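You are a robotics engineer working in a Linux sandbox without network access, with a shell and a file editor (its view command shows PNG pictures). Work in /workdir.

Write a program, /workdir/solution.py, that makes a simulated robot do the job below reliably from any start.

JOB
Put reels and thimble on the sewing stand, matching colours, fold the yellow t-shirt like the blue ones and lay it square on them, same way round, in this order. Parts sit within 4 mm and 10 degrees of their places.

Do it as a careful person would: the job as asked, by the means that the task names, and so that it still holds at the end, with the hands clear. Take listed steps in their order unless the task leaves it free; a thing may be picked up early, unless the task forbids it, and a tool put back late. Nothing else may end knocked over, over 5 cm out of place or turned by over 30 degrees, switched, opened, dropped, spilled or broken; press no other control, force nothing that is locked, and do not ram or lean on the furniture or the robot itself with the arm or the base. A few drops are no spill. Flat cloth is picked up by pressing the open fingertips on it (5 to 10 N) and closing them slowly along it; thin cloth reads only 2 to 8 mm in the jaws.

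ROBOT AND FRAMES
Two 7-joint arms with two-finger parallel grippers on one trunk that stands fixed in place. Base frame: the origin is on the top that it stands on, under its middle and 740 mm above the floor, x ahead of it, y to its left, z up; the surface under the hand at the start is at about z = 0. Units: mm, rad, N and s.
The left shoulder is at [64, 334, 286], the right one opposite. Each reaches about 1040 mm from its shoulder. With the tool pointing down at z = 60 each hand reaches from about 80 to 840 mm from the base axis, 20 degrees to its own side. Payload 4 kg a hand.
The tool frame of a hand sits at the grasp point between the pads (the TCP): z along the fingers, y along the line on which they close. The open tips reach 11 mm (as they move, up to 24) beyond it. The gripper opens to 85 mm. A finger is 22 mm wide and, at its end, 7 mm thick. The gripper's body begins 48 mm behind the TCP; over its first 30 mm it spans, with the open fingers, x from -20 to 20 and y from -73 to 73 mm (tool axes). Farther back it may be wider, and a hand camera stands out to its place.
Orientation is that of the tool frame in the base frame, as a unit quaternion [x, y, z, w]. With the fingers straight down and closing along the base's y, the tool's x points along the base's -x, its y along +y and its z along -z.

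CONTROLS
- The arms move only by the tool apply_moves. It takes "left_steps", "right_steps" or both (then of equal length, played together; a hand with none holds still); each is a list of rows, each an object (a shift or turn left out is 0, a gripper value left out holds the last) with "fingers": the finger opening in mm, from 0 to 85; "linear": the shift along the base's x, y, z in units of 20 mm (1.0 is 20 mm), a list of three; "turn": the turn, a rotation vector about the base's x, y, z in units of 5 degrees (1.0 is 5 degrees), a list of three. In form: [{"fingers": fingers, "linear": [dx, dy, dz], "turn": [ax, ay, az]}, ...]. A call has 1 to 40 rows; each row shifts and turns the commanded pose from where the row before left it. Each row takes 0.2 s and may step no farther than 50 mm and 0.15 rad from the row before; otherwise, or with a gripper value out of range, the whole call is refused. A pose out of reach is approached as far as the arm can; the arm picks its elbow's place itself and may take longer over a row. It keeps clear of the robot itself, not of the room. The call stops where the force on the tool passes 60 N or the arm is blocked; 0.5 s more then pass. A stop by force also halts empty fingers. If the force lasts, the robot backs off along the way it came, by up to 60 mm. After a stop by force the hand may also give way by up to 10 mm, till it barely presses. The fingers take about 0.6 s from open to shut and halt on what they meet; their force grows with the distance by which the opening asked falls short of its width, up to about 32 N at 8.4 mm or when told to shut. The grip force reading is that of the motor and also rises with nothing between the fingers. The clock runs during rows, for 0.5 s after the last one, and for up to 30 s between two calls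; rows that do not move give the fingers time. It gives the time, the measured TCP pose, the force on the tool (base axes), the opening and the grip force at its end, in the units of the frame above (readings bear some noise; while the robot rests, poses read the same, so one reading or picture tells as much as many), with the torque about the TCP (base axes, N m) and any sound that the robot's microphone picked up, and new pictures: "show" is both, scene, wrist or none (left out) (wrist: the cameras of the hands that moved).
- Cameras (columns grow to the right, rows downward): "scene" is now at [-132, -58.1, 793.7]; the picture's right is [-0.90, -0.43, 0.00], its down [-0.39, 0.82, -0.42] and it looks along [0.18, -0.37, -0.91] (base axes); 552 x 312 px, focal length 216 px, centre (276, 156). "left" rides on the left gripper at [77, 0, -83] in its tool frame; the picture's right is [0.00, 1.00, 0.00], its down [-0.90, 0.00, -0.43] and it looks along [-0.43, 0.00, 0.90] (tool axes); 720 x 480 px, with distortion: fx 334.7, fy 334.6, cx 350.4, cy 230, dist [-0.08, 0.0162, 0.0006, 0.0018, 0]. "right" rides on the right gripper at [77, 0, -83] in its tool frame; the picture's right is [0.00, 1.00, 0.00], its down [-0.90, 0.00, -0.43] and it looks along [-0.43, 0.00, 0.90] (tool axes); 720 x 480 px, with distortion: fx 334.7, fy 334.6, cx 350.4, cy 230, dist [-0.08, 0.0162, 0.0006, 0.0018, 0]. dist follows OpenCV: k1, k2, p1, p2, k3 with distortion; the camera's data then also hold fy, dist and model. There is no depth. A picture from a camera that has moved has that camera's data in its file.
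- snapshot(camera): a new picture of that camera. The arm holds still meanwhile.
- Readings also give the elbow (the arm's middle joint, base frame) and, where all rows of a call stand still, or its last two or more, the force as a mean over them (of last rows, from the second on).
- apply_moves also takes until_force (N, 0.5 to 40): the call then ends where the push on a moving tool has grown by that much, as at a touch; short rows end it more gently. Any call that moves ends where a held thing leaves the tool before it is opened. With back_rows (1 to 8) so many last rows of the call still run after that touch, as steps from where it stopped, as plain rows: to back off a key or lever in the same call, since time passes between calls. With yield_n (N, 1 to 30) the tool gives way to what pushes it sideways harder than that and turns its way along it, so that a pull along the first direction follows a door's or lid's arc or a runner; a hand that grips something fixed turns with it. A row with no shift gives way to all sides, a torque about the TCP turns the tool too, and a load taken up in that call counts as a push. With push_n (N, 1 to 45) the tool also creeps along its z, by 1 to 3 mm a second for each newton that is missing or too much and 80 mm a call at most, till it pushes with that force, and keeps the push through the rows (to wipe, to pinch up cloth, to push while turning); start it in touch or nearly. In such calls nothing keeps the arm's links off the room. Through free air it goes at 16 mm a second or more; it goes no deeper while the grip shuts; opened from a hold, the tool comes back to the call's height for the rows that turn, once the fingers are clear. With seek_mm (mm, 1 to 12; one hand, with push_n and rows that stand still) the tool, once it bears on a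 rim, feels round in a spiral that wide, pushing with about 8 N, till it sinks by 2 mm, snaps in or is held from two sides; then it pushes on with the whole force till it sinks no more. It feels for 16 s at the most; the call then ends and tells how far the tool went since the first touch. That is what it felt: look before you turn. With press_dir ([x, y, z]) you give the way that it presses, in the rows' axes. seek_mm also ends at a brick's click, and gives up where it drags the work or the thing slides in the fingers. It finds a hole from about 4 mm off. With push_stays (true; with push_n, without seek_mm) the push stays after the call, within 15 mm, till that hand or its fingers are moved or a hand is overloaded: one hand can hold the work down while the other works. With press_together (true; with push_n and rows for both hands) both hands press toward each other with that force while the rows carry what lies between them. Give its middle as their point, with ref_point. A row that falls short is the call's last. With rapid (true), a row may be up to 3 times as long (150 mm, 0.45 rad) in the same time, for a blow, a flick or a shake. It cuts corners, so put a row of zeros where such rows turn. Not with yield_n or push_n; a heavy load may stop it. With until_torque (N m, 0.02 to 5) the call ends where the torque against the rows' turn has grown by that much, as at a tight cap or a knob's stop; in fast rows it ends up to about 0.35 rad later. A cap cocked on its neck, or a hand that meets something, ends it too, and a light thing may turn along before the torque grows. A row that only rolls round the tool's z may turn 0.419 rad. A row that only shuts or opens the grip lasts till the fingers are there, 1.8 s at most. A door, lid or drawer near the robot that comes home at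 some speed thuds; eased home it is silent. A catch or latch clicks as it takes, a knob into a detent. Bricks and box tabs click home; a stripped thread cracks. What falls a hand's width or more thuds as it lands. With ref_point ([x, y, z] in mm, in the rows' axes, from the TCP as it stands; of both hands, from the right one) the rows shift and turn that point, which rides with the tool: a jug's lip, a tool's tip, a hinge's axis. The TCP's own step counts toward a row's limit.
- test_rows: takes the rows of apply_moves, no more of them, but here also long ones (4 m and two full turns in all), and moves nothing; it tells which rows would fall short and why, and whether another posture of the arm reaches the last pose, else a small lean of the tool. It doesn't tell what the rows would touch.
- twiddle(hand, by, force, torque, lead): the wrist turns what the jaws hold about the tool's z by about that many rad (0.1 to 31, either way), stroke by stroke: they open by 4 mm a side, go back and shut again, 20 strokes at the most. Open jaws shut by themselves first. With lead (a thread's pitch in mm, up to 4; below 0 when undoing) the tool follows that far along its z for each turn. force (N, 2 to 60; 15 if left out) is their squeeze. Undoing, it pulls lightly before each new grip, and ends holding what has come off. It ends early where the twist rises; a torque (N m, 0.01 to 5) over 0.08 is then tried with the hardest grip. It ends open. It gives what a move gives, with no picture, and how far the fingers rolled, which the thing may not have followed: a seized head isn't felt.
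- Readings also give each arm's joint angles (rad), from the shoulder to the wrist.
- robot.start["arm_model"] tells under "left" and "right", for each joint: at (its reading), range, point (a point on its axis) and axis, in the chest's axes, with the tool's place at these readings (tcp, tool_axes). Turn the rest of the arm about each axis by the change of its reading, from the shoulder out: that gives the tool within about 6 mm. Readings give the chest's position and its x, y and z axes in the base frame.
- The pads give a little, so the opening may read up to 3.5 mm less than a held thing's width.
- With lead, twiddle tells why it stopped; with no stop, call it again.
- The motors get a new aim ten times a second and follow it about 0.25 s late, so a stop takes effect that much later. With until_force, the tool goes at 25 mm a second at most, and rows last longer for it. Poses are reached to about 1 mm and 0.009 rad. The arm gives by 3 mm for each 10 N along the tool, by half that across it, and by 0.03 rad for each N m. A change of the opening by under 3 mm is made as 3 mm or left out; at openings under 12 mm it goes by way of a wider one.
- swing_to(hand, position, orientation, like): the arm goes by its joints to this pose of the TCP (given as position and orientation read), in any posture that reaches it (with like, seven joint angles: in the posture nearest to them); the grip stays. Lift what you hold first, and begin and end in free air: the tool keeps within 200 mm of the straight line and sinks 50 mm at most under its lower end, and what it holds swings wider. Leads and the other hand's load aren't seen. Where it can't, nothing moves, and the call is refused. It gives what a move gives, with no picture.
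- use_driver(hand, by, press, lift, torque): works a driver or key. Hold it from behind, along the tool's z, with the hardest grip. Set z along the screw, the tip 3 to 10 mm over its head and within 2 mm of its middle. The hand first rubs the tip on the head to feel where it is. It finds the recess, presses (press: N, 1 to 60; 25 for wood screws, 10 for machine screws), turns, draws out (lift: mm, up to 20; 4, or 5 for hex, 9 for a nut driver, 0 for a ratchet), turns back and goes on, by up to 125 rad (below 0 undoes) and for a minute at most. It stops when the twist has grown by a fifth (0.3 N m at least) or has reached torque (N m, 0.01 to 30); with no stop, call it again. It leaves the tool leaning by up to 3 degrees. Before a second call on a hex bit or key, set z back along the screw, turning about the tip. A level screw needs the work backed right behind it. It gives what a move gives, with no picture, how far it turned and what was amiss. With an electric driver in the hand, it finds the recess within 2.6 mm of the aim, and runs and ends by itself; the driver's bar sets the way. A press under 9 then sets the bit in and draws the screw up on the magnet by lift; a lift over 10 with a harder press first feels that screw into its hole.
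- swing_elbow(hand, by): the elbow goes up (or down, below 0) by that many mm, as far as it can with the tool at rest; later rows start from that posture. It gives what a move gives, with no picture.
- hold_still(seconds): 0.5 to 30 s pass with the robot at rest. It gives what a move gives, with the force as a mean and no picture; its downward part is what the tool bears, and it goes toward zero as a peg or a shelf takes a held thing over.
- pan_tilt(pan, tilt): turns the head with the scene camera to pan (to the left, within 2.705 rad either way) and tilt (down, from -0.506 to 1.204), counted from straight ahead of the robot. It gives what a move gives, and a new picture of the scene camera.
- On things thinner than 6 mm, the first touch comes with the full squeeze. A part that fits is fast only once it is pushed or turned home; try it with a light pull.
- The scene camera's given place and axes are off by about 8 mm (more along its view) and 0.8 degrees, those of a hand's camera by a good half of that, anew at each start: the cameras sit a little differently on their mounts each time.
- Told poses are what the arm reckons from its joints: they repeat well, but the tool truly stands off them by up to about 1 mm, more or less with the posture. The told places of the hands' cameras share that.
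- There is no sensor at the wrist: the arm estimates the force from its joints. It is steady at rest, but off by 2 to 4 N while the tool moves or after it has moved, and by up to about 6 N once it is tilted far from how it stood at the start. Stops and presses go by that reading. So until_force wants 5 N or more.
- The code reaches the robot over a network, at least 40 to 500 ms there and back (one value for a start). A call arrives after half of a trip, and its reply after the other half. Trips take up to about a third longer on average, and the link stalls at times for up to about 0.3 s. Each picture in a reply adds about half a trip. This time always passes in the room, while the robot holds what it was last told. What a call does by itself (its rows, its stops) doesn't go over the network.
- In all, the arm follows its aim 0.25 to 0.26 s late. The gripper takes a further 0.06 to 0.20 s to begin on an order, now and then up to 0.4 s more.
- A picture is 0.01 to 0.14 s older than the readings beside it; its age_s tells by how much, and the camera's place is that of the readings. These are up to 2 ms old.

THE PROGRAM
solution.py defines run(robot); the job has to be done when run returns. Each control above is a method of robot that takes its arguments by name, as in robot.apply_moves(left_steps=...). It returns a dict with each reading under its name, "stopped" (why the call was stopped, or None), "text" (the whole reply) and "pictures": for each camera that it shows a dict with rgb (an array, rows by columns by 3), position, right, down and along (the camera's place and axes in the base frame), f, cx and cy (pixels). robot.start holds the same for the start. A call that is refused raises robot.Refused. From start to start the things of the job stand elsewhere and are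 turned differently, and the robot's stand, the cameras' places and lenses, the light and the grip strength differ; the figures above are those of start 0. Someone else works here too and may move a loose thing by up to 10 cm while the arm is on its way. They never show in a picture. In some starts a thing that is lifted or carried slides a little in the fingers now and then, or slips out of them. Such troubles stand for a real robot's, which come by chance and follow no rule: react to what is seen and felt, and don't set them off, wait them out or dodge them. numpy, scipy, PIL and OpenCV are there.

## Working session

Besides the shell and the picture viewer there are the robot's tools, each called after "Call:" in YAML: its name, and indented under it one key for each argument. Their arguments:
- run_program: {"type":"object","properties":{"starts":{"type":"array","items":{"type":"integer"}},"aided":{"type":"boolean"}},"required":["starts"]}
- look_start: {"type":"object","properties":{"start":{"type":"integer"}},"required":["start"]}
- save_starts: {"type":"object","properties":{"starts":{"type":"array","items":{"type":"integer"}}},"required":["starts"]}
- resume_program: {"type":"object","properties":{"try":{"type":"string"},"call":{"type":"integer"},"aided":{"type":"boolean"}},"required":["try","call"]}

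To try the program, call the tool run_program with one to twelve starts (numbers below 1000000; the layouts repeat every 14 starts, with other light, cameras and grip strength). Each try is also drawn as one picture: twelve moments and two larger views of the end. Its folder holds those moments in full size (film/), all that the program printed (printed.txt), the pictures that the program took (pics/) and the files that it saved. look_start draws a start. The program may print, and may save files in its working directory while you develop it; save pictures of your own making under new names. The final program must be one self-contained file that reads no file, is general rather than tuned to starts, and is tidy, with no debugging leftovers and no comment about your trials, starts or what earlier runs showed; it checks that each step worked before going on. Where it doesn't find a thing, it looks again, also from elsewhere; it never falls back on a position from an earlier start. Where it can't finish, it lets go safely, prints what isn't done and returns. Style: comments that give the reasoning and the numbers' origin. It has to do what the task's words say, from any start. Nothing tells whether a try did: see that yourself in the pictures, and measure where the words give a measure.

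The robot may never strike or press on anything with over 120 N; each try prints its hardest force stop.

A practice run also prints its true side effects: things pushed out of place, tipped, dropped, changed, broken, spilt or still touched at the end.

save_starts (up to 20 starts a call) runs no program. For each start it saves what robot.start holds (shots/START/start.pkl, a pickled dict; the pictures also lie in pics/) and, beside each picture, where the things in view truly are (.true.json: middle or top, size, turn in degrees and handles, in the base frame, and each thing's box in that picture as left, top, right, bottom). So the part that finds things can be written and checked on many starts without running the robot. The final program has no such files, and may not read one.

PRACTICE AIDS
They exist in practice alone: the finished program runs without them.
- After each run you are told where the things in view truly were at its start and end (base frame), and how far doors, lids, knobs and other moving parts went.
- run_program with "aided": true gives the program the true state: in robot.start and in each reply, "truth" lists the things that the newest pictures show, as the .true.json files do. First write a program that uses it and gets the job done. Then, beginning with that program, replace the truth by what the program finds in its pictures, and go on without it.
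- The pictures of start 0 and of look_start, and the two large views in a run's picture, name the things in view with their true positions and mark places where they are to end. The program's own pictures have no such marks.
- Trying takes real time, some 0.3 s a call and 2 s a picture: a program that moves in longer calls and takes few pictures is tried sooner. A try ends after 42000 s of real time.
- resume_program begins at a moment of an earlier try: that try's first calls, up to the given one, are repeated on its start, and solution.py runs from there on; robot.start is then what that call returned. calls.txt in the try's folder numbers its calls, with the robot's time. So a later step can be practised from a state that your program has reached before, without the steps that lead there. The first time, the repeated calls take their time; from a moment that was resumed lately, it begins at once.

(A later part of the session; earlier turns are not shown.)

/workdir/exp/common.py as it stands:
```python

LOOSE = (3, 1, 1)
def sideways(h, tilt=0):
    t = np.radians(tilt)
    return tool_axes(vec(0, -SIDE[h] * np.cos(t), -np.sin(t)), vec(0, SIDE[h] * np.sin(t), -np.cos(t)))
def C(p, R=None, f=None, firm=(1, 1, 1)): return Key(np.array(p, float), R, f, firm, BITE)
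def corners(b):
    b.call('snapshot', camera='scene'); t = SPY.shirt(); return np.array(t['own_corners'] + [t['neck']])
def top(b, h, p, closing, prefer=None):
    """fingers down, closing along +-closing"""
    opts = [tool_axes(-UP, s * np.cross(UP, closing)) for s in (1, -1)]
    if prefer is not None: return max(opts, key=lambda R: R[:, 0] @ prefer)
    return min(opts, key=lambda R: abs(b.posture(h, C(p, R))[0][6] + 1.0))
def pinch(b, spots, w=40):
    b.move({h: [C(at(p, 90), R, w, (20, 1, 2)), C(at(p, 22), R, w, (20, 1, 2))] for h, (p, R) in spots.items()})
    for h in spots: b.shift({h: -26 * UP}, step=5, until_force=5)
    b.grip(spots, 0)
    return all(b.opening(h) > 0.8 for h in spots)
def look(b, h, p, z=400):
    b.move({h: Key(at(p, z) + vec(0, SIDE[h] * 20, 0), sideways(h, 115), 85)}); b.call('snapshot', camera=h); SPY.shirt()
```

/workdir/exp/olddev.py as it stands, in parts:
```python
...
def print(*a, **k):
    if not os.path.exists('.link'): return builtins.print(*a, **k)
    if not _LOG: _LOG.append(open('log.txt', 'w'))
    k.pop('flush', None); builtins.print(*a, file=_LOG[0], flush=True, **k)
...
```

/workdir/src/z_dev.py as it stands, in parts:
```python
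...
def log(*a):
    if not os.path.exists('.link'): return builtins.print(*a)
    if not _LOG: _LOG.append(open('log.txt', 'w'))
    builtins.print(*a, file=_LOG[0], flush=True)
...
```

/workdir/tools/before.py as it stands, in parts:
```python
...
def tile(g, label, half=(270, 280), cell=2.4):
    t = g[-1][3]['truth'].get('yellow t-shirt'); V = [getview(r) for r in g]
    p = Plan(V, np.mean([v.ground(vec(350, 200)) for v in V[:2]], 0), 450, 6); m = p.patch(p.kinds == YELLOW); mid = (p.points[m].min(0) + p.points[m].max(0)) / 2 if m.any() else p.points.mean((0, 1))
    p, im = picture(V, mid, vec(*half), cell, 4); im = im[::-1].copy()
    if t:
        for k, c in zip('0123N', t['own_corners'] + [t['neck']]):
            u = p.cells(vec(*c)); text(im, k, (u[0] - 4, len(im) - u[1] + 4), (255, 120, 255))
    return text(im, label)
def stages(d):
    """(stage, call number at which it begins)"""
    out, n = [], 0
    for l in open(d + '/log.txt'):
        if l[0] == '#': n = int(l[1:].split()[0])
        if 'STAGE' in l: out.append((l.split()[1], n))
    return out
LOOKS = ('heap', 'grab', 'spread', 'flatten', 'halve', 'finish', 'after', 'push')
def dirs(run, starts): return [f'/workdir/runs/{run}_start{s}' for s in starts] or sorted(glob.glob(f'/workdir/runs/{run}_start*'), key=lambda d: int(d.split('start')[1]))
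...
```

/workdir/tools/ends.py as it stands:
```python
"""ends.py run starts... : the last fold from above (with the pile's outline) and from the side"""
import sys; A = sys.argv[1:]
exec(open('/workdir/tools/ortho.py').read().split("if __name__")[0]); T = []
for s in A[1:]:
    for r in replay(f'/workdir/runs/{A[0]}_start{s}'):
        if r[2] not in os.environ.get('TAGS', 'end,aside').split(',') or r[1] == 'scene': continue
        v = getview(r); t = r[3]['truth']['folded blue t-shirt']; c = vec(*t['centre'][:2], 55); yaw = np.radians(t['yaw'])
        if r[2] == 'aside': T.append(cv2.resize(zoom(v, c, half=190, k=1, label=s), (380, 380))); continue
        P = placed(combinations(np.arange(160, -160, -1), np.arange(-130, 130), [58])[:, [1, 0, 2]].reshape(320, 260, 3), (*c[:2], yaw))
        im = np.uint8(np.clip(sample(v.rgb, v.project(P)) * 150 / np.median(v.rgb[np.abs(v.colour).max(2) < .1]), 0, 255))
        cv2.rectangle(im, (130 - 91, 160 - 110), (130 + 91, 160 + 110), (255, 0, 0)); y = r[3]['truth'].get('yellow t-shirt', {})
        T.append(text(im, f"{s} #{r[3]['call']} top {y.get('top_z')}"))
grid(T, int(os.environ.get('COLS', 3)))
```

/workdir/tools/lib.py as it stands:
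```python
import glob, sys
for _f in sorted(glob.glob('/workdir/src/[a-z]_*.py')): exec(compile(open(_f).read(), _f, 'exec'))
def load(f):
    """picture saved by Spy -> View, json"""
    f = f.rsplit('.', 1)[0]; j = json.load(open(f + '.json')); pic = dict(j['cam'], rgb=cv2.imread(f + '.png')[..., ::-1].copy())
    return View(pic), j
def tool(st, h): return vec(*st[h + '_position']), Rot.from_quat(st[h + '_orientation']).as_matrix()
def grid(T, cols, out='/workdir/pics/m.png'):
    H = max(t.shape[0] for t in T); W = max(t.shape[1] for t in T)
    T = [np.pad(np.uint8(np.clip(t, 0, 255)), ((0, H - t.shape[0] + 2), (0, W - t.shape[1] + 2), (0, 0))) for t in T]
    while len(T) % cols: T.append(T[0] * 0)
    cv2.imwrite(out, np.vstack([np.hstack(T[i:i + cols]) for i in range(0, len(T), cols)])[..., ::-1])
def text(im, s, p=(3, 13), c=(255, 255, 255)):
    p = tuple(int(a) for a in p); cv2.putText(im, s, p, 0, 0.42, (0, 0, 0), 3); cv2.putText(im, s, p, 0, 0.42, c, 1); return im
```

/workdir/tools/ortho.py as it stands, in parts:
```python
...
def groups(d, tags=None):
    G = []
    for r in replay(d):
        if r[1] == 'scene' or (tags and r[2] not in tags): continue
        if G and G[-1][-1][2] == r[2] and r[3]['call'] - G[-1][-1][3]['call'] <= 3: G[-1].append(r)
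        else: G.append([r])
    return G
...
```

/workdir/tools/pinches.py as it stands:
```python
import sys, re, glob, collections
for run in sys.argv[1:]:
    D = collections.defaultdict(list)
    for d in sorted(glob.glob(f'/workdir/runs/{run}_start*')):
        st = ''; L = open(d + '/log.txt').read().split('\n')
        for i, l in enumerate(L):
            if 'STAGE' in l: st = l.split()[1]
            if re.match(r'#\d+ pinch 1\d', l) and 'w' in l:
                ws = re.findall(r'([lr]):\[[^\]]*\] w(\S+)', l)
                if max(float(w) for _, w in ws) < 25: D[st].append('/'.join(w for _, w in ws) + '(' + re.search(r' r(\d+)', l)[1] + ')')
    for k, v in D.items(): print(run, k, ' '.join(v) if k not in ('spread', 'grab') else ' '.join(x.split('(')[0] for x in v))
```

```bash
cd /workdir && grep -n "def pinch" -A22 exp/common.py exp/e[5-8].py | cut -c1-200 | head -70; grep -h -A16 "def pinch" old/src_015/h_pair.py; python3 tools/pinches.py 025; grep -h "^#.* \(pinch\|lay\|let_go\) " runs/025_start43/log.txt | sed -n 12,24p | cut -c1-60
```

```text
exp/common.py:14:def pinch(b, spots, w=40):
exp/common.py-15-    b.move({h: [C(at(p, 90), R, w, (20, 1, 2)), C(at(p, 22), R, w, (20, 1, 2))] for h, (p, R) in spots.items()})
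exp/common.py-16-    for h in spots: b.shift({h: -26 * UP}, step=5, until_force=5)
exp/common.py-17-    b.grip(spots, 0)
exp/common.py-18-    return all(b.opening(h) > 0.8 for h in spots)
exp/common.py-19-def look(b, h, p, z=400):
exp/common.py-20-    b.move({h: Key(at(p, z) + vec(0, SIDE[h] * 20, 0), sideways(h, 115), 85)}); b.call('snapshot', camera=h); SPY.shirt()
--
exp/e7.py:11:def pinch(b, spots, w=30):
exp/e7.py-12-    b.move({h: [C(at(p, 110), R, w, FLAT), C(at(p, 30), R, w, FLAT)] for h, (p, R) in spots.items()})
exp/e7.py-13-    low = {h: b.position(h, 23)[2] - 11 * abs(b.axes(h)[2, 0]) for h in spots}
exp/e7.py-14-    b.shift({h: -(low[h] + 0.5) * UP for h in spots}, step=10)
exp/e7.py-15-    b.grip(spots, 0)
exp/e7.py-16-    return all(b.opening(h) > 0.6 for h in spots)
exp/e7.py-17-def look(b, c, tag, half=150, z=330):
exp/e7.py-18-    b.move({h: Key(at(c, z) + SIDE[h] * half * Y, tool_axes(-UP, b.axes(h)[:, 0]), 85) for h in HANDS})
exp/e7.py-19-    SPY.tag = tag
exp/e7.py-20-    for h in HANDS: b.call('snapshot', camera=h)
exp/e7.py-21-    SPY.tag = ''
exp/e7.py-22-def release(b, hands, w=25):
exp/e7.py-23-    b.grip(hands, w)
exp/e7.py-24-    b.shift({k: vec(0, 0, 70) for k in hands}, step=25)
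exp/e7.py-25-def laid(L, h, mu=0.7):
exp/e7.py-26-    k = L + mu * h; Lt = k - np.sqrt(k * k - L * L + h * h)
exp/e7.py-27-    return Lt + mu * Lt * np.arccosh(1 + h / (mu * Lt))
exp/e7.py-28-def arc(p, q, R, rise, z=14):
exp/e7.py-29-    return [C(at(p + (q - p) * (1 - np.cos(a)) / 2, 6 + (z - 6) * a / np.pi + rise * np.sin(a)), R, None, (2, 1, 3)) for a in np.linspace(0, np.pi, 7)[1:]]
exp/e7.py-30-def choose(b, options): return min(options, key=b.effort)
exp/e7.py-31-def flips(hands): return [dict(zip(hands, s)) for s in (((1, 1), (1, -1), (-1, 1), (-1, -1)) if len(hands) == 2 else ((1,), (-1,)))]
exp/e7.py-32-def run(robot):
exp/e7.py-33-    global FAKE
--
exp/e8.py:11:def pinch(b, spots, w=30):
exp/e8.py-12-    b.move({h: [C(at(p, 110), R, w, FLAT), C(at(p, 30), R, w, FLAT)] for h, (p, R) in spots.items()})
exp/e8.py-13-    low = {h: b.position(h, 23)[2] - 11 * abs(b.axes(h)[2, 0]) for h in spots}
exp/e8.py-14-    b.shift({h: -(low[h] + 0.5) * UP for h in spots}, step=10)
exp/e8.py-15-    b.grip(spots, 0)
exp/e8.py-16-    return all(b.opening(h) > 0.6 for h in spots)
exp/e8.py-17-def look(b, c, tag, half=150, z=330):
exp/e8.py-18-    b.move({h: Key(at(c, z) + SIDE[h] * half * Y, tool_axes(-UP, b.axes(h)[:, 0]), 85) for h in HANDS})
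exp/e8.py-19-    SPY.tag = tag
exp/e8.py-20-    for h in HANDS: b.call('snapshot', camera=h)
exp/e8.py-21-    SPY.tag = ''
exp/e8.py-22-def release(b, hands, w=25):
exp/e8.py-23-    b.grip(hands, w)
exp/e8.py-24-    b.shift({k: vec(0, 0, 70) for k in hands}, step=25)
exp/e8.py-25-def laid(L, h, mu=0.7):
exp/e8.py-26-    k = L + mu * h; Lt = k - np.sqrt(k * k - L * L + h * h)
exp/e8.py-27-    return Lt + mu * Lt * np.arccosh(1 + h / (mu * Lt))
exp/e8.py-28-def arc(p, q, R, rise, z=14):
exp/e8.py-29-    return [C(at(p + (q - p) * (1 - np.cos(a)) / 2, 6 + (z - 6) * a / np.pi + rise * np.sin(a)), R, None, (2, 1, 3)) for a in np.linspace(0, np.pi, 7)[1:]]
exp/e8.py-30-def choose(b, options): return min(options, key=b.effort)
exp/e8.py-31-def flips(hands): return [dict(zip(hands, s)) for s in (((1, 1), (1, -1), (-1, 1), (-1, -1)) if len(hands) == 2 else ((1,), (-1,)))]
exp/e8.py-32-def run(robot):
exp/e8.py-33-    global FAKE
    def pinch(self, grips):
        """Sets the open fingertips on cloth that lies at each key's height, and shuts them."""
        body = self.body
        body.move({h: [key._replace(p=key.p + z * UP) for z in (110, 30)] for h, key in grips.items()})
        # The lowest corner of the shut fingers is to graze what lies under the cloth.
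        lows = {h: body.position(h, TIP - 0.5)[2] - 11 * abs(body.axes(h)[2, 0]) for h in grips}
        body.shift({h: (key.p[2] - lows[h]) * UP for h, key in grips.items()}, step=10)
        body.grip(grips, 0)
        if not all(self.holds(h) for h in grips):
            self.let_go(grips)
            raise Trouble("the fingers shut on nothing")

    def take(self, line, opening):
        """Pinches with both hands at the ends of a line."""
        here, grips = self.line(), {h: keys[0] for h, keys in self.keys([line], fingers=opening, firm=LEVEL).items()}
        way = self.sweep(here._replace(half=max(here.half, 150)), line._replace(z=line.z + 200, half=max(line.half, 150)))
        self.body.move({h: [key._replace(p=ends(over, h), firm=LOOSE) for over in way[len(way) // 2 - 1:]]
025 grab 3.5 2.3 1.6 2.3 2.0 3.6 1.6 4.0 1.9 3.1 3.7 1.9 2.8 2.0 2.4 2.0 2.8 3.2 3.6 3.5 2.6 2.6 2.7 4.4 1.7 1.7 2.4 3.3 2.7 2.7 2.3 2.3 2.4 2.7 4.4 3.2
025 spread 2.3 2.3 2.7 3.1 2.3 2.9 2.3 2.0 2.3 2.0 4.1 2.9 3.2 2.3 3.5 3.2 2.3 2.0 2.0 2.4 3.2 2.0 4.0 2.4 2.8 2.8 2.4 2.5 2.5 0.0 1.6 1.9 2.5 2.8 1.6 2.5 1.9 1.9 3.7 1.9 3.1 2.4 2.4 2.4 2.4 2.4 3.6 2.0 2.4 2.8 2.4 2.4 3.6 4.0 2.8 3.2 4.0 3.2 2.4 2.9 2.6 1.9 3.2 2.6 2.6 2.6 3.2 3.2 1.9 2.6 3.1 4.0 2.7 2.3 2.1 2.3 0.0 2.3 2.1 2.3 3.6 3.9 3.9 2.4 2.4 2.1 2.1 3.9 2.1 3.6 2.1 2.7 2.7 2.3 3.1 2.7 3.6 2.3 2.7 2.3 3.1 2.4 2.7 2.7 3.7 3.2 2.1 2.1 2.3 2.3 2.3 3.2 2.3 3.2 3.2 2.3 1.6 3.2 3.7 2.3 2.8
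025 flatten 2.3(36) 2.0/2.7(40) 2.0/3.2(103) 2.3/3.2(90) 0.0/2.9(79) 2.3(36) 2.4/3.2(103) 2.0(37) 4.4/4.0(139) 2.8(31) 2.5(43) 3.7/3.7(122) 1.9(30) 1.9/2.5(45) 2.4/1.6(46) 2.8(33) 3.2/2.8(124) 2.8(24) 2.0/2.4(47) 2.8(35) 2.0(33) 2.4/3.6(118) 2.4/4.0(178) 2.4/2.4(77) 2.6(35) 3.2(30) 2.9/2.6(115) 2.9/2.6(107) 3.1/4.0(146) 2.1(31) 2.7/3.6(109) 2.7/2.1(36) 2.7/2.1(43) 3.6(40) 2.7/3.6(128) 3.6/2.7(100) 2.4/2.4(46) 2.3(36) 4.0(31) 2.3/1.7(40) 3.1/2.7(95) 3.1/1.7(134) 2.7/2.7(109) 2.4/3.7(57) 3.9(78) 3.2(36)
025 halve 3.5/3.1(49) 4.3/3.1(108) 4.7/3.1(88) 4.3/3.5(110) 4.1(110) 6.7/6.4(183) 3.5(90) 5.2/3.5(133) 2.9/3.5(101) 2.3(31) 2.0/4.1(114) 3.2/4.4(152) 3.2(38) 2.0/1.6(58) 2.8/2.4(59) 3.6/3.2(173) 4.8(59) 3.7/3.7(82) 3.7(40) 3.7/4.7(108) 3.2/4.4(154) 3.2/3.6(140) 4.8/2.8(107) 4.4/3.6(80) 3.6/2.8(123) 2.8/5.6(67) 5.2/1.6(110) 3.2(30) 4.8/5.6(131) 2.9/4.8(149) 1.9(43) 3.5/2.6(80) 3.8(48) 4.5/3.8(88) 3.5/3.2(42) 2.1/1.7(120) 4.4/3.6(137) 3.1/4.4(104) 3.6/3.6(48) 3.9(38) 3.9/4.5(164) 3.3(44) 3.6/2.4(38) 3.3(48) 3.6/4.8(109) 4.0/4.0(99) 1.7/3.1(46) 2.7(34) 3.6/4.8(101) 4.0(24) 4.4/4.4(118) 2.7/2.7(56) 4.4/4.1(133) 2.1/3.2(56) 3.9/2.8(108) 3.9/4.4(79)
025 finish 3.5/3.1(131) 7.0/3.5(155) 5.9/4.3(141) 3.2/5.2(71) 3.2/4.4(179) 4.4/2.4(132) 3.2/4.8(125) 7.6/4.4(111) 3.2/5.2(59) 3.5/2.9(61) 6.1/3.8(67) 2.7/5.7(61) 3.1/6.3(150) 5.7/3.1(136) 4.8/3.6(50) 3.6/3.1(148) 6.1/3.1(135) 4.4/3.7(147) 6.0/4.8(143) 3.9/3.7(63)
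#85 pinch 12 t180 +7.8 r208 l:[318,-410,36] w2.8 F[-0.3,0.1,
#89 pinch 5 t192 +1.8 r23 r:[434,-458,57] w30.4 F[2.0,-0.1,-
#90 pinch 12 t195 +3.3 r47 r:[434,-458,34] w2.4 F[1.4,-0.4,-
#93 lay 4 t206 +4.6 r54 l:[525,-43,372] w2.8 F[-0.1,-0.6,-1.
#95 lay 20 t212 +5.7 r74 l:[145,-43,42] w2.8 F[0.2,0.2,0.3] 
#97 let_go 1 t213 +1.2 r13 l:[144,-43,42] w30.0 F[-0.1,-0.7,
#98 let_go 3 t215 +1.9 r19 l:[144,-42,121] w30.0 F[-0.4,-0.3
#102 pinch 5 t245 +1.5 r20 l:[232,-160,58] w32.8 F[-0.2,0.3,
#103 pinch 12 t254 +8.4 r154 l:[232,-161,34] w3.2 F[0.1,0.8,
#104 lay 8 t256 +2.6 r38 l:[188,-205,248] w3.2 F[-0.2,0.7,0.
#106 lay 13 t260 +4.1 r60 l:[444,-144,40] w3.2 F[0.0,1.8,-0.
#108 let_go 1 t262 +1.5 r19 l:[444,-144,40] w30.4 F[-0.2,1.7
#109 let_go 3 t263 +1.1 r3 l:[444,-144,120] w30.4 F[-0.5,0.4
```

```bash
cd /workdir && TAGS=end COLS=7 python3 tools/ends.py 025 28 52 68 69 43 51 2>&1 | tail -3; python3 -c "
import cv2; print(cv2.imread('/workdir/pics/m.png').shape)"; for n in 28 52 68 69 43 51; do echo $n; grep -h "EDGES" runs/025_start$n/log.txt; done
```

```text
(1288, 1834, 3)
28
   EDGES [-1.3 -0.3  9.7  0.5] [ 2.   6.7  2.2 11. ] [ 8.1 36.5 34.3]
   EDGES [-4.  -0.7 12.2 -0.1] [ 2.5  8.2  2.  11. ] [ 0.6 38.  37.4]
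   EDGES [-0.8 -1.6 -3.5 -5.3] [ 1.9  4.2 20.5 10.6] [ 1.1 16.4 45.1]
   EDGES [-4.2 -3.6  0.1 -1.1] [ 3.1  3.5 11.1  8.4] [13.2 25.3 31.6]
   EDGES [-6.5 -2.7  1.8 -1.8] [ 2.4  4.3 11.7  8.3] [ 6.9 18.  32.7]
52
   EDGES [-8.9 -6.6 11.6 11.4] [ 3.1  3.7  8.1 18.7] [11.6 21.9 30.3]
   EDGES [-4.3 13.  18.1 15.1] [ 5.4 11.4 11.2 12.1] [11.1 14.2 31.5]
   EDGES [-3.9  9.   2.7 13.2] [ 4.7  2.8 13.1 12.9] [15.3 28.8 25.2]
68
   EDGES [ -5.8 -13.7   5.3   0.3] [ 2.   7.9 10.  11.4] [22.  39.1 42.1]
   EDGES [ -7.4 -15.    7.4   0.5] [ 2.6 10.7 12.2 11.3] [31.4 39.2 40.2]
   EDGES [ -8.1 -10.6   2.7   0.4] [ 3.   6.6  8.4 13.8] [13.9 42.7 42.2]
   EDGES [-10.1 -12.2   6.2  -1.5] [ 3.   8.8  9.  11.9] [28.  49.5 47.1]
69
   EDGES [ 8.2 -1.4  2.9 10. ] [2.1 1.7 2.  3.7] [44.  43.2 34.2]
   EDGES [ 6.1 -1.2  5.7  7.4] [2.5 2.4 2.2 4.9] [48.1 45.4 43.9]
   EDGES [15.3 -5.4  2.3 -0.2] [3.2 4.2 1.5 8.4] [52.4 50.8 45.6]
   EDGES [12.  -4.3  3.6 -0.6] [3.2 4.3 1.2 9.8] [49.  47.2 47.9]
43
   EDGES [ 12.1 -30.1   4.1  -1.6] [ 3.3 14.2  2.6 14.4] [-0.1 31.9 32.8]
   EDGES [ 22.8 -20.8   6.5  -0.9] [ 5.5 35.2 23.  12.7] [12.7 46.4 44.4]
   EDGES [ 18.3 -19.6   6.3  -2.7] [ 3.8 14.9  2.7 11.8] [40.9 46.9 45.3]
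   EDGES [-1.1 -1.2  1.8  3.7] [ 3.8  4.   1.9 11. ] [50.7 48.2 46.1]
51
   EDGES [ 32.2 -23.8   8.5  -2.2] [ 5.6 13.1 16.  11.4] [ 2.3 47.2 46.5]
   EDGES [ 4.3 -0.9 10.6  4.8] [ 3.2  2.5  2.4 10.2] [47.  45.1 45.3]
   EDGES [ 1.3 -1.3 11.7  4.8] [ 2.7  3.6  1.3 11.3] [49.3 48.4 41.6]
```

View /workdir/pics/m.png

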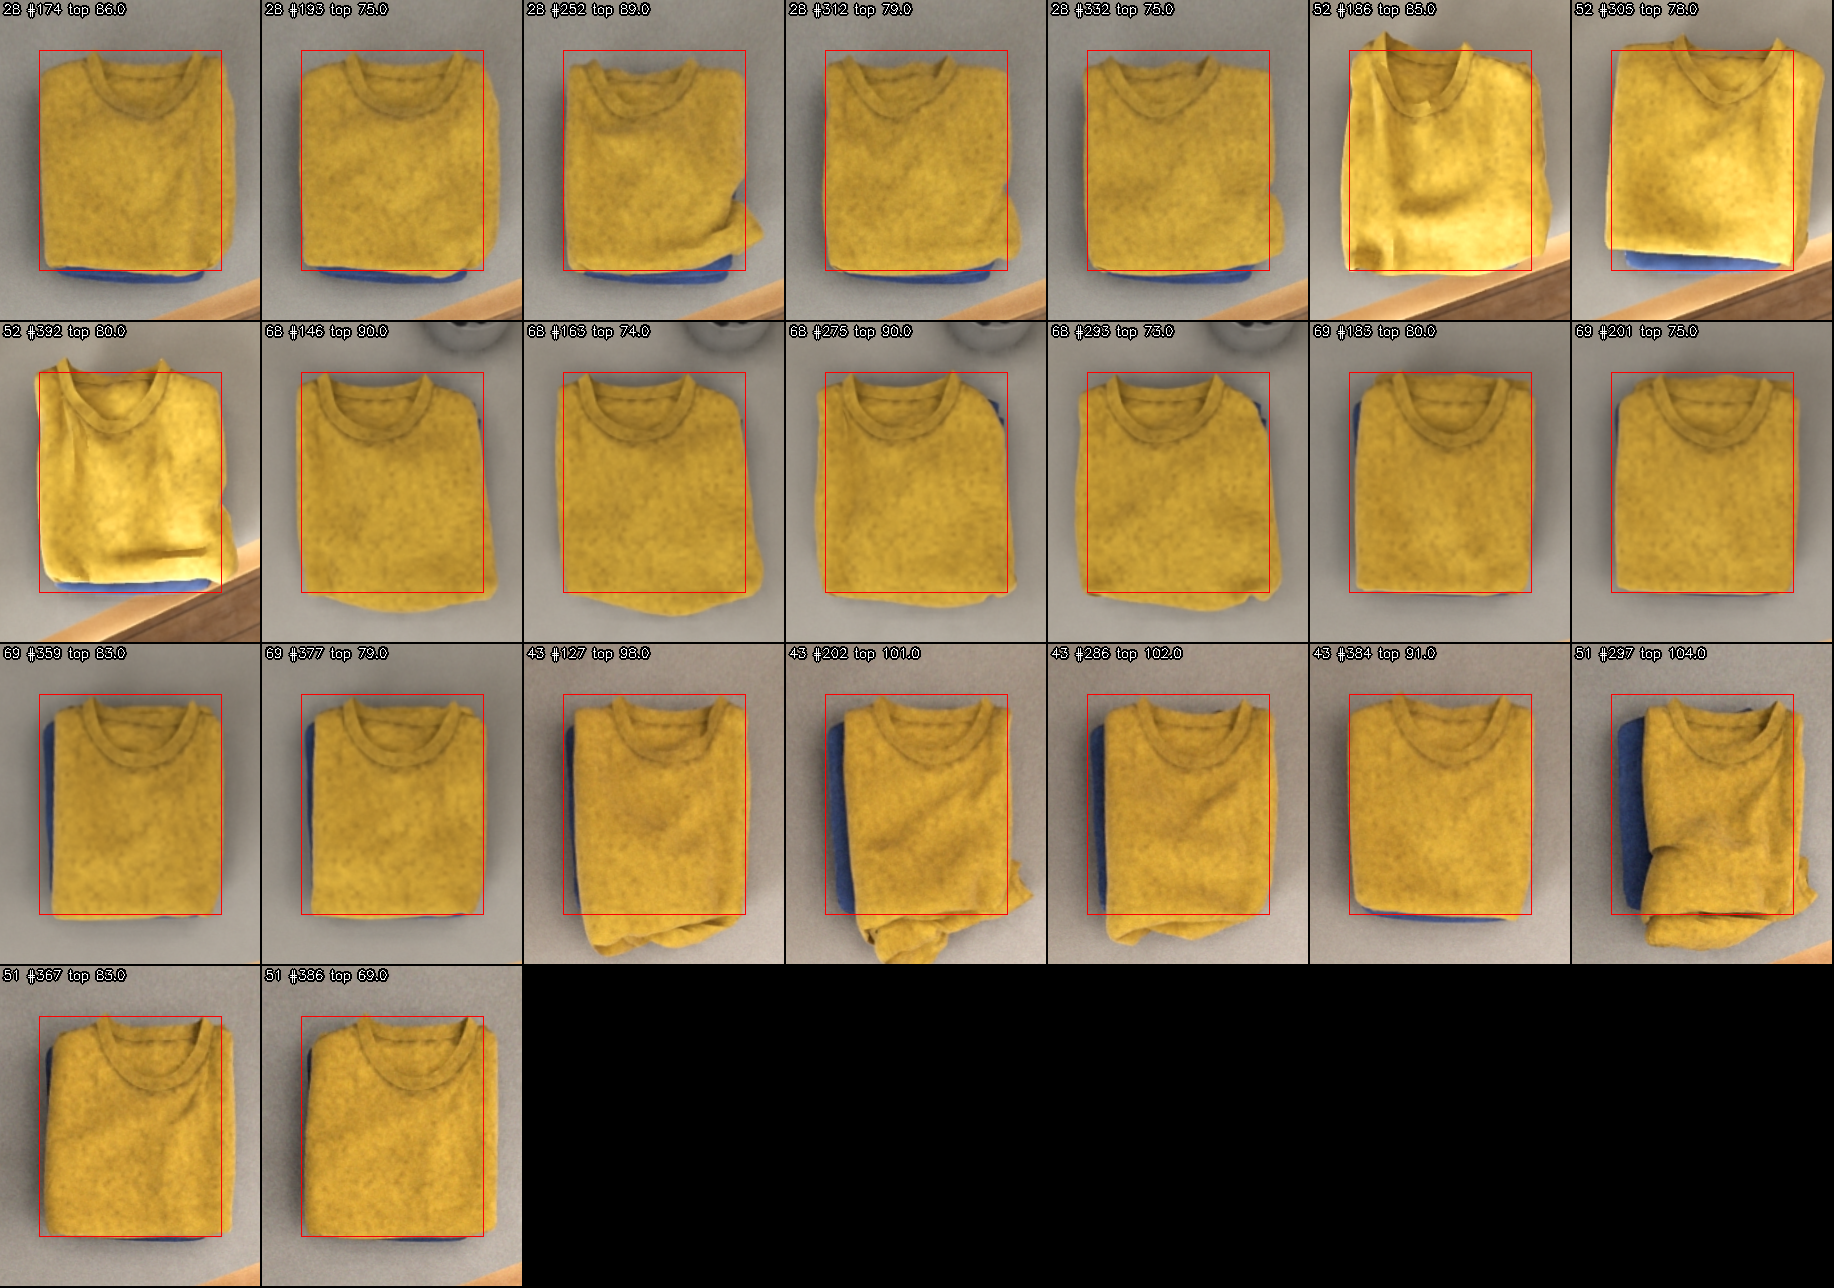

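```bash
cd /workdir && cat > tools/seq.py <<'E'
import sys, re, glob
for d in sorted(glob.glob(f'/workdir/runs/{sys.argv[1]}_start*'), key=lambda d: int(d.split('start')[-1]) % 14):
    n = int(d.split('start')[-1])
    if sys.argv[2:] and str(n) not in sys.argv[2:]: continue
    o = []
    for l in open(d + '/log.txt'):
        w = l.split()
        if not w: continue
        if w[0] == 'STAGE': o.append(' ' + {'grab': '|G', 'spread': 's', 'flatten': 'F', 'halve': 'H', 'finish': 'END', 'push': 'push', 'pat': 'pat', 'unflip': 'U'}.get(w[1], w[1]))
        elif w[0] == 'LENGTH': o.append(w[1])
        elif w[0] == 'CUFFS': o.append('+-'[w[1] == '-1'] + '(' + ','.join(str(abs(int(x))) + ':' + y for x, y in re.findall(r'\[(-?\d+), -?(\d+)\]', l)) + ')')
        elif w[0] == 'SITE': o.append('h' + l.split('[')[-1].split()[2].rstrip('.'))
        elif w[0] == 'CHOSEN' and len(w) == 3: o.append(f'c{w[1]}a{float(w[2]):.1f} ')
        elif w[0] == 'TROUBLE': o.append('!')
        elif w[0] == 'NEAT': v = eval(l.split('NEAT')[1]); k = max(v, key=v.get); o.append('=OK' if v[k] < 1 else f'={k[:5]}{v[k]}')
    print(n % 14, n, ''.join(o))
E
python3 tools/seq.py 025
```

```text
0 28 ! |G s548h25 F+(221:106,239:97) s557h25 F-(236:95,229:104)c2.1a-0.8 537h25 H END=OK pat=OK |G s510h25 H END=stick1.71 |G s476h25 H END=OK pat=OK push
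1 43  |G s521h25 H END=edges1.5 |G s560h25 F-(207:74,237:100)c0.5a0.7 500h25 H END=stick2.93 |G s508h25 F+(151:42,236:102) s548h25 F-(238:93,196:82)c3.2a-0.7 487h25 H END=stick1.24 |G s550h25 F+(214:122,242:95) s521h25 F-(242:97,228:96)c1.9a-0.7 524h25 H END=OK pat
3 31 ! |G s482h25 H s432h25 H s517h25 F-(223:92,234:96)c0.3a0.0 502h25 H END=edges1.45 |G s453h25 s539h25 s466h25 s552h68 F-(212:64,239:98)c0.1a0.9 503h25 H s425h25 s555h68 F-(205:51,242:99)c0.1a0.9 502h25 H
4 46  |G s494h68 s557h68 F-(213:73) s476h68 H END=stick2.03 |G s515h68 s533h68 F-(244:99) s546h68 F-(240:79,217:125)c0.1a1.0 490h25 H F-(180:77,229:80)c0.3a0.4 460h25 H s435h68 s482h68 H |G s542h68 F-(193:110,211:74)c0.3a1.3 457h25 H
5 33  push! push |G s! |G s560h68 F-(233:84,233:115)c5.4a0.6 533h25! H s445h105 |G s543h105 s501h105 s535h105 F+(239:93) s512h105 H F-(148:60,206:105)c5.6a-0.0 424h25 H F+(203:106,194:38) s482h105 H s436h105 |G
7 35 ! |G s517h25 s548h25 F+(210:42,229:117) s553h25 F-(210:88,240:91)c3.4a0.6 487h25 H s393h25 s453h25! |G s544h25! |G s529h25! |G s468h25 s551h25 F+(202:34,197:69) s456h25 F-(231:88,194:72)c1.4a-0.5 493h25 H
8 64  |G s! |G s498h25 s520h25 F+(233:95,215:56) s489h25 H END=size2.26 |G s532h25 F+(227:95,233:97) s558h25 F-(202:55,242:93)c0.5a0.6 502h25 H s465h25 |G s556h25 F-(223:95,238:87)c1.5a-0.7 519h25 H s323h25
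9 51  |G s445h25 s465h25 F-(239:94) s486h25 H s472h25 H s478h25 s553h25 F+(169:68,227:112) s498h25 |G s556h25 F-(188:119,229:103)c0.2a1.0 499h25 H END=edges1.61 |G s557h25 F-(234:97,216:89)c3.4a-0.5 488h25 H END=OK pat=OK push
10 52  push |G s461h105 s534h105 F-(229:116,161:34)c3.8a-0.8 469h25 H END=size1.02 |G s415h105 s488h105 F+(230:111,234:115) s519h105 F-(225:128,205:29)c6.8a-0.1 502h25 H END=size1.12 |G s559h105 F-(193:84,242:94)c3.6a0.5 506h25 H END=stick1.09 |G s536h105 F-(197:72,242:96)c3.6a0.5 
11 53  |G s558h105 F+(173:15,242:96) s526h105 F-(238:95,189:61)c1.7a-0.5 498h25 H s357h68 s538h105 s513h68 |G s448h68 H s532h105 F-(188:65,227:120)c2.9a0.6 505h25 H s368h68 s528h105 F-(175:55,230:99)c0.6a0.7 462h25 H END
12 68  |G s559h68 F-(225:114,238:92)c0.1a1.1 526h25 H END=OK pat=stick1.02 |G s474h25 s430h25 F-(154:64,238:88)c0.1a1.2 443h25 H F+(163:64,226:99)c0.3a0.5 446h25 H END=OK pat=OK push
13 69  |G s406h25 s512h25 s522h25 F+(232:94,219:69) s488h25 H END=OK pat=OK |G s496h25 s496h25 s490h25 s474h25 s500h25 H F-(187:62,175:80) s429h25 H END=OK pat=OK push
```

```bash
cd /workdir && cat tools/before.py tools/ortho.py | cut -c1-250
```

```text
"""before.py run stage [starts]: the look just before each such stage"""
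import sys; A = sys.argv[1:]
exec(open('/workdir/tools/ortho.py').read().split("if __name__")[0]); import re
def tile(g, label, half=(270, 280), cell=2.4):
    t = g[-1][3]['truth'].get('yellow t-shirt'); V = [getview(r) for r in g]
    p = Plan(V, np.mean([v.ground(vec(350, 200)) for v in V[:2]], 0), 450, 6); m = p.patch(p.kinds == YELLOW); mid = (p.points[m].min(0) + p.points[m].max(0)) / 2 if m.any() else p.points.mean((0, 1))
    p, im = picture(V, mid, vec(*half), cell, 4); im = im[::-1].copy()
    if t:
        for k, c in zip('0123N', t['own_corners'] + [t['neck']]):
            u = p.cells(vec(*c)); text(im, k, (u[0] - 4, len(im) - u[1] + 4), (255, 120, 255))
    return text(im, label)
def stages(d):
    """(stage, call number at which it begins)"""
    out, n = [], 0
    for l in open(d + '/log.txt'):
        if l[0] == '#': n = int(l[1:].split()[0])
        if 'STAGE' in l: out.append((l.split()[1], n))
    return out
LOOKS = ('heap', 'grab', 'spread', 'flatten', 'halve', 'finish', 'after', 'push')
def dirs(run, starts): return [f'/workdir/runs/{run}_start{s}' for s in starts] or sorted(glob.glob(f'/workdir/runs/{run}_start*'), key=lambda d: int(d.split('start')[1]))
if __name__ == '__main__':
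    T = []
    for d in dirs(A[0], A[2:]):
        G = groups(d, LOOKS)
        for name, n in stages(d):
            if name == A[1]:
                g = [g for g in G if g[0][3]['call'] <= n][-1]; T.append(tile(g, f"{d.split('start')[1]} {g[0][2]} #{g[0][3]['call']}"))
    grid(T, int(os.environ.get('COLS', 7)))
"""ortho.py run tags [starts] : rows = tries, columns = stages, top-down views"""
exec(open('/workdir/tools/lib.py').read())
class Rb:
    def __init__(s, st): s.start = dict(st, arm_model=ARM_MODEL); s.start['chest position'] = [0, 0, 285.7]
def replay(d):
    """all pictures of a try as corrected views"""
    out = []; eyes = None
    for f in sorted(glob.glob(d + '/v*.png')):
        j = json.load(open(f[:-4] + '.json')); _, cam, tag = os.path.basename(f)[:-4].split('_', 2)
        if eyes is None:
            eyes = Eyes.__new__(Eyes); eyes.body = Body(Rb(j['st'])); eyes.lights = {h: [] for h in HANDS}; eyes.leaflet = np.zeros((0, 3)); eyes.fix = {h: np.zeros(6) for h in HANDS}
        out.append((f, cam, tag, j, eyes))
    return out
def getview(rec):
    f, cam, tag, j, eyes = rec; eyes.body.state.update(j['st'])
    if 'fix' in j and cam in HANDS and not os.environ.get('REFIX'): eyes.fix[cam] = vec(*j['fix'][cam]); eyes.lights[cam] = [0] * 9
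    return eyes.view(cam, dict(j['cam'], rgb=cv2.imread(f)[..., ::-1].copy()))
def groups(d, tags=None):
    G = []
    for r in replay(d):
        if r[1] == 'scene' or (tags and r[2] not in tags): continue
        if G and G[-1][-1][2] == r[2] and r[3]['call'] - G[-1][-1][3]['call'] <= 3: G[-1].append(r)
        else: G.append([r])
    return G
def picture(views, mid, half, cell, z=4):
    W = []
    for v in views:
        w = copy(v); w.colour = v.rgb * (130 / np.median(v.rgb[np.abs(v.colour).max(2) < .1], 0)).astype(np.float32); W.append(w)
    p = Plan(W, mid, half, cell, z); return p, np.uint8(np.clip(p.colour, 0, 255)).copy()
def zoom(v, c, parts=(), half=60, k=2, label=''):
    uv = np.int32(np.clip(v.project(c), half, vec(720, 480) - half)); im = np.uint8(np.clip((v.rgb / np.percentile(v.rgb, 90)) ** .8 * 170, 0, 255))[uv[1] - half:uv[1] + half, uv[0] - half:uv[0] + half]
    im = cv2.resize(im, None, fx=k, fy=k, interpolation=cv2.INTER_CUBIC)
    for p in parts:
        for q in ((v.project(part_edges(v, p.name, p.centre[None], p.axis[None])).reshape(-1, 2) - uv + half + .5) * k).astype(int):
            if (q >= 0).all() and (q < len(im)).all(): im[q[1], q[0]] = (0, 255, 255)
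    return text(im, label)
if __name__ == '__main__':
    run, tags = sys.argv[1], sys.argv[2].split(','); cell = float(os.environ.get('CELL', 2.2)); rows = []
    ds = [f'/workdir/runs/{run}_start{s}' for s in sys.argv[3:]] or sorted(glob.glob(f'/workdir/runs/{run}_start*'), key=lambda d: int(d.split('start')[1]))
    for d in ds:
        row = []
        for g in groups(d, tags):
            t = g[-1][3]['truth'].get('yellow t-shirt'); V = [getview(r) for r in g]
            p = Plan(V, np.mean([v.ground(vec(350, 200)) for v in V], 0), 450, 6); m = p.patch(p.kinds == YELLOW); mid = (p.points[m].min(0) + p.points[m].max(0)) / 2 if m.any() else p.points.mean((0, 1))
            p, im = picture(V, mid, vec(*eval(os.environ.get('HALF', '250,270'))), cell, 50 if g[0][2] == 'end' else 4)
            im = im[::-1].copy()
            if t and not os.environ.get('PLAIN'):
                for k, c in zip('0123N', t['own_corners'] + [t['neck']]):
                    u = p.cells(vec(*c)); text(im, k, (u[0] - 4, len(im) - u[1] + 4), (255, 120, 255))
            row.append(text(im, f"{d.split('start')[1]} {g[0][2]} #{g[0][3]['call']}"))
        rows.append(row)
    if os.environ.get('COLS'): grid(sum(rows, []), int(os.environ['COLS']))
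    else:
        n = max(map(len, rows)); grid(sum([r + [r[0] * 0] * (n - len(r)) for r in rows if r], []), n)
```

```bash
cd /workdir && cat > tools/pairs.py <<'E'
"""pairs.py run stage ok|bad|all [starts]: looks before and after each such stage"""
import sys; B = sys.argv[1:]
exec(open('/workdir/tools/before.py').read().split("if __name__ ==")[0])
T = []; cell = float(os.environ.get('CELL', 2.6))
for d in dirs(B[0], B[3:]):
    G = groups(d, LOOKS + ('unflip',)); S = stages(d)
    for (name, n), (nxt, m) in zip(S, S[1:]):
        if name == B[1] and (B[2] == 'all' or (nxt == {'halve': 'finish', 'flatten': 'halve'}.get(name)) == (B[2] == 'ok')):
            for k in (n, m):
                g = [g for g in G if g[0][3]['call'] <= k][-1]; T.append(tile(g, f"{d.split('start')[1]} {g[0][2]} #{g[0][3]['call']}", (250, 280), cell))
grid(T, int(os.environ.get('COLS', 8)))
E
python3 tools/pairs.py 025 halve bad && python3 -c "
import cv2; print(cv2.imread('/workdir/pics/m.png').shape)"
```

```text
(1085, 1552, 3)
```

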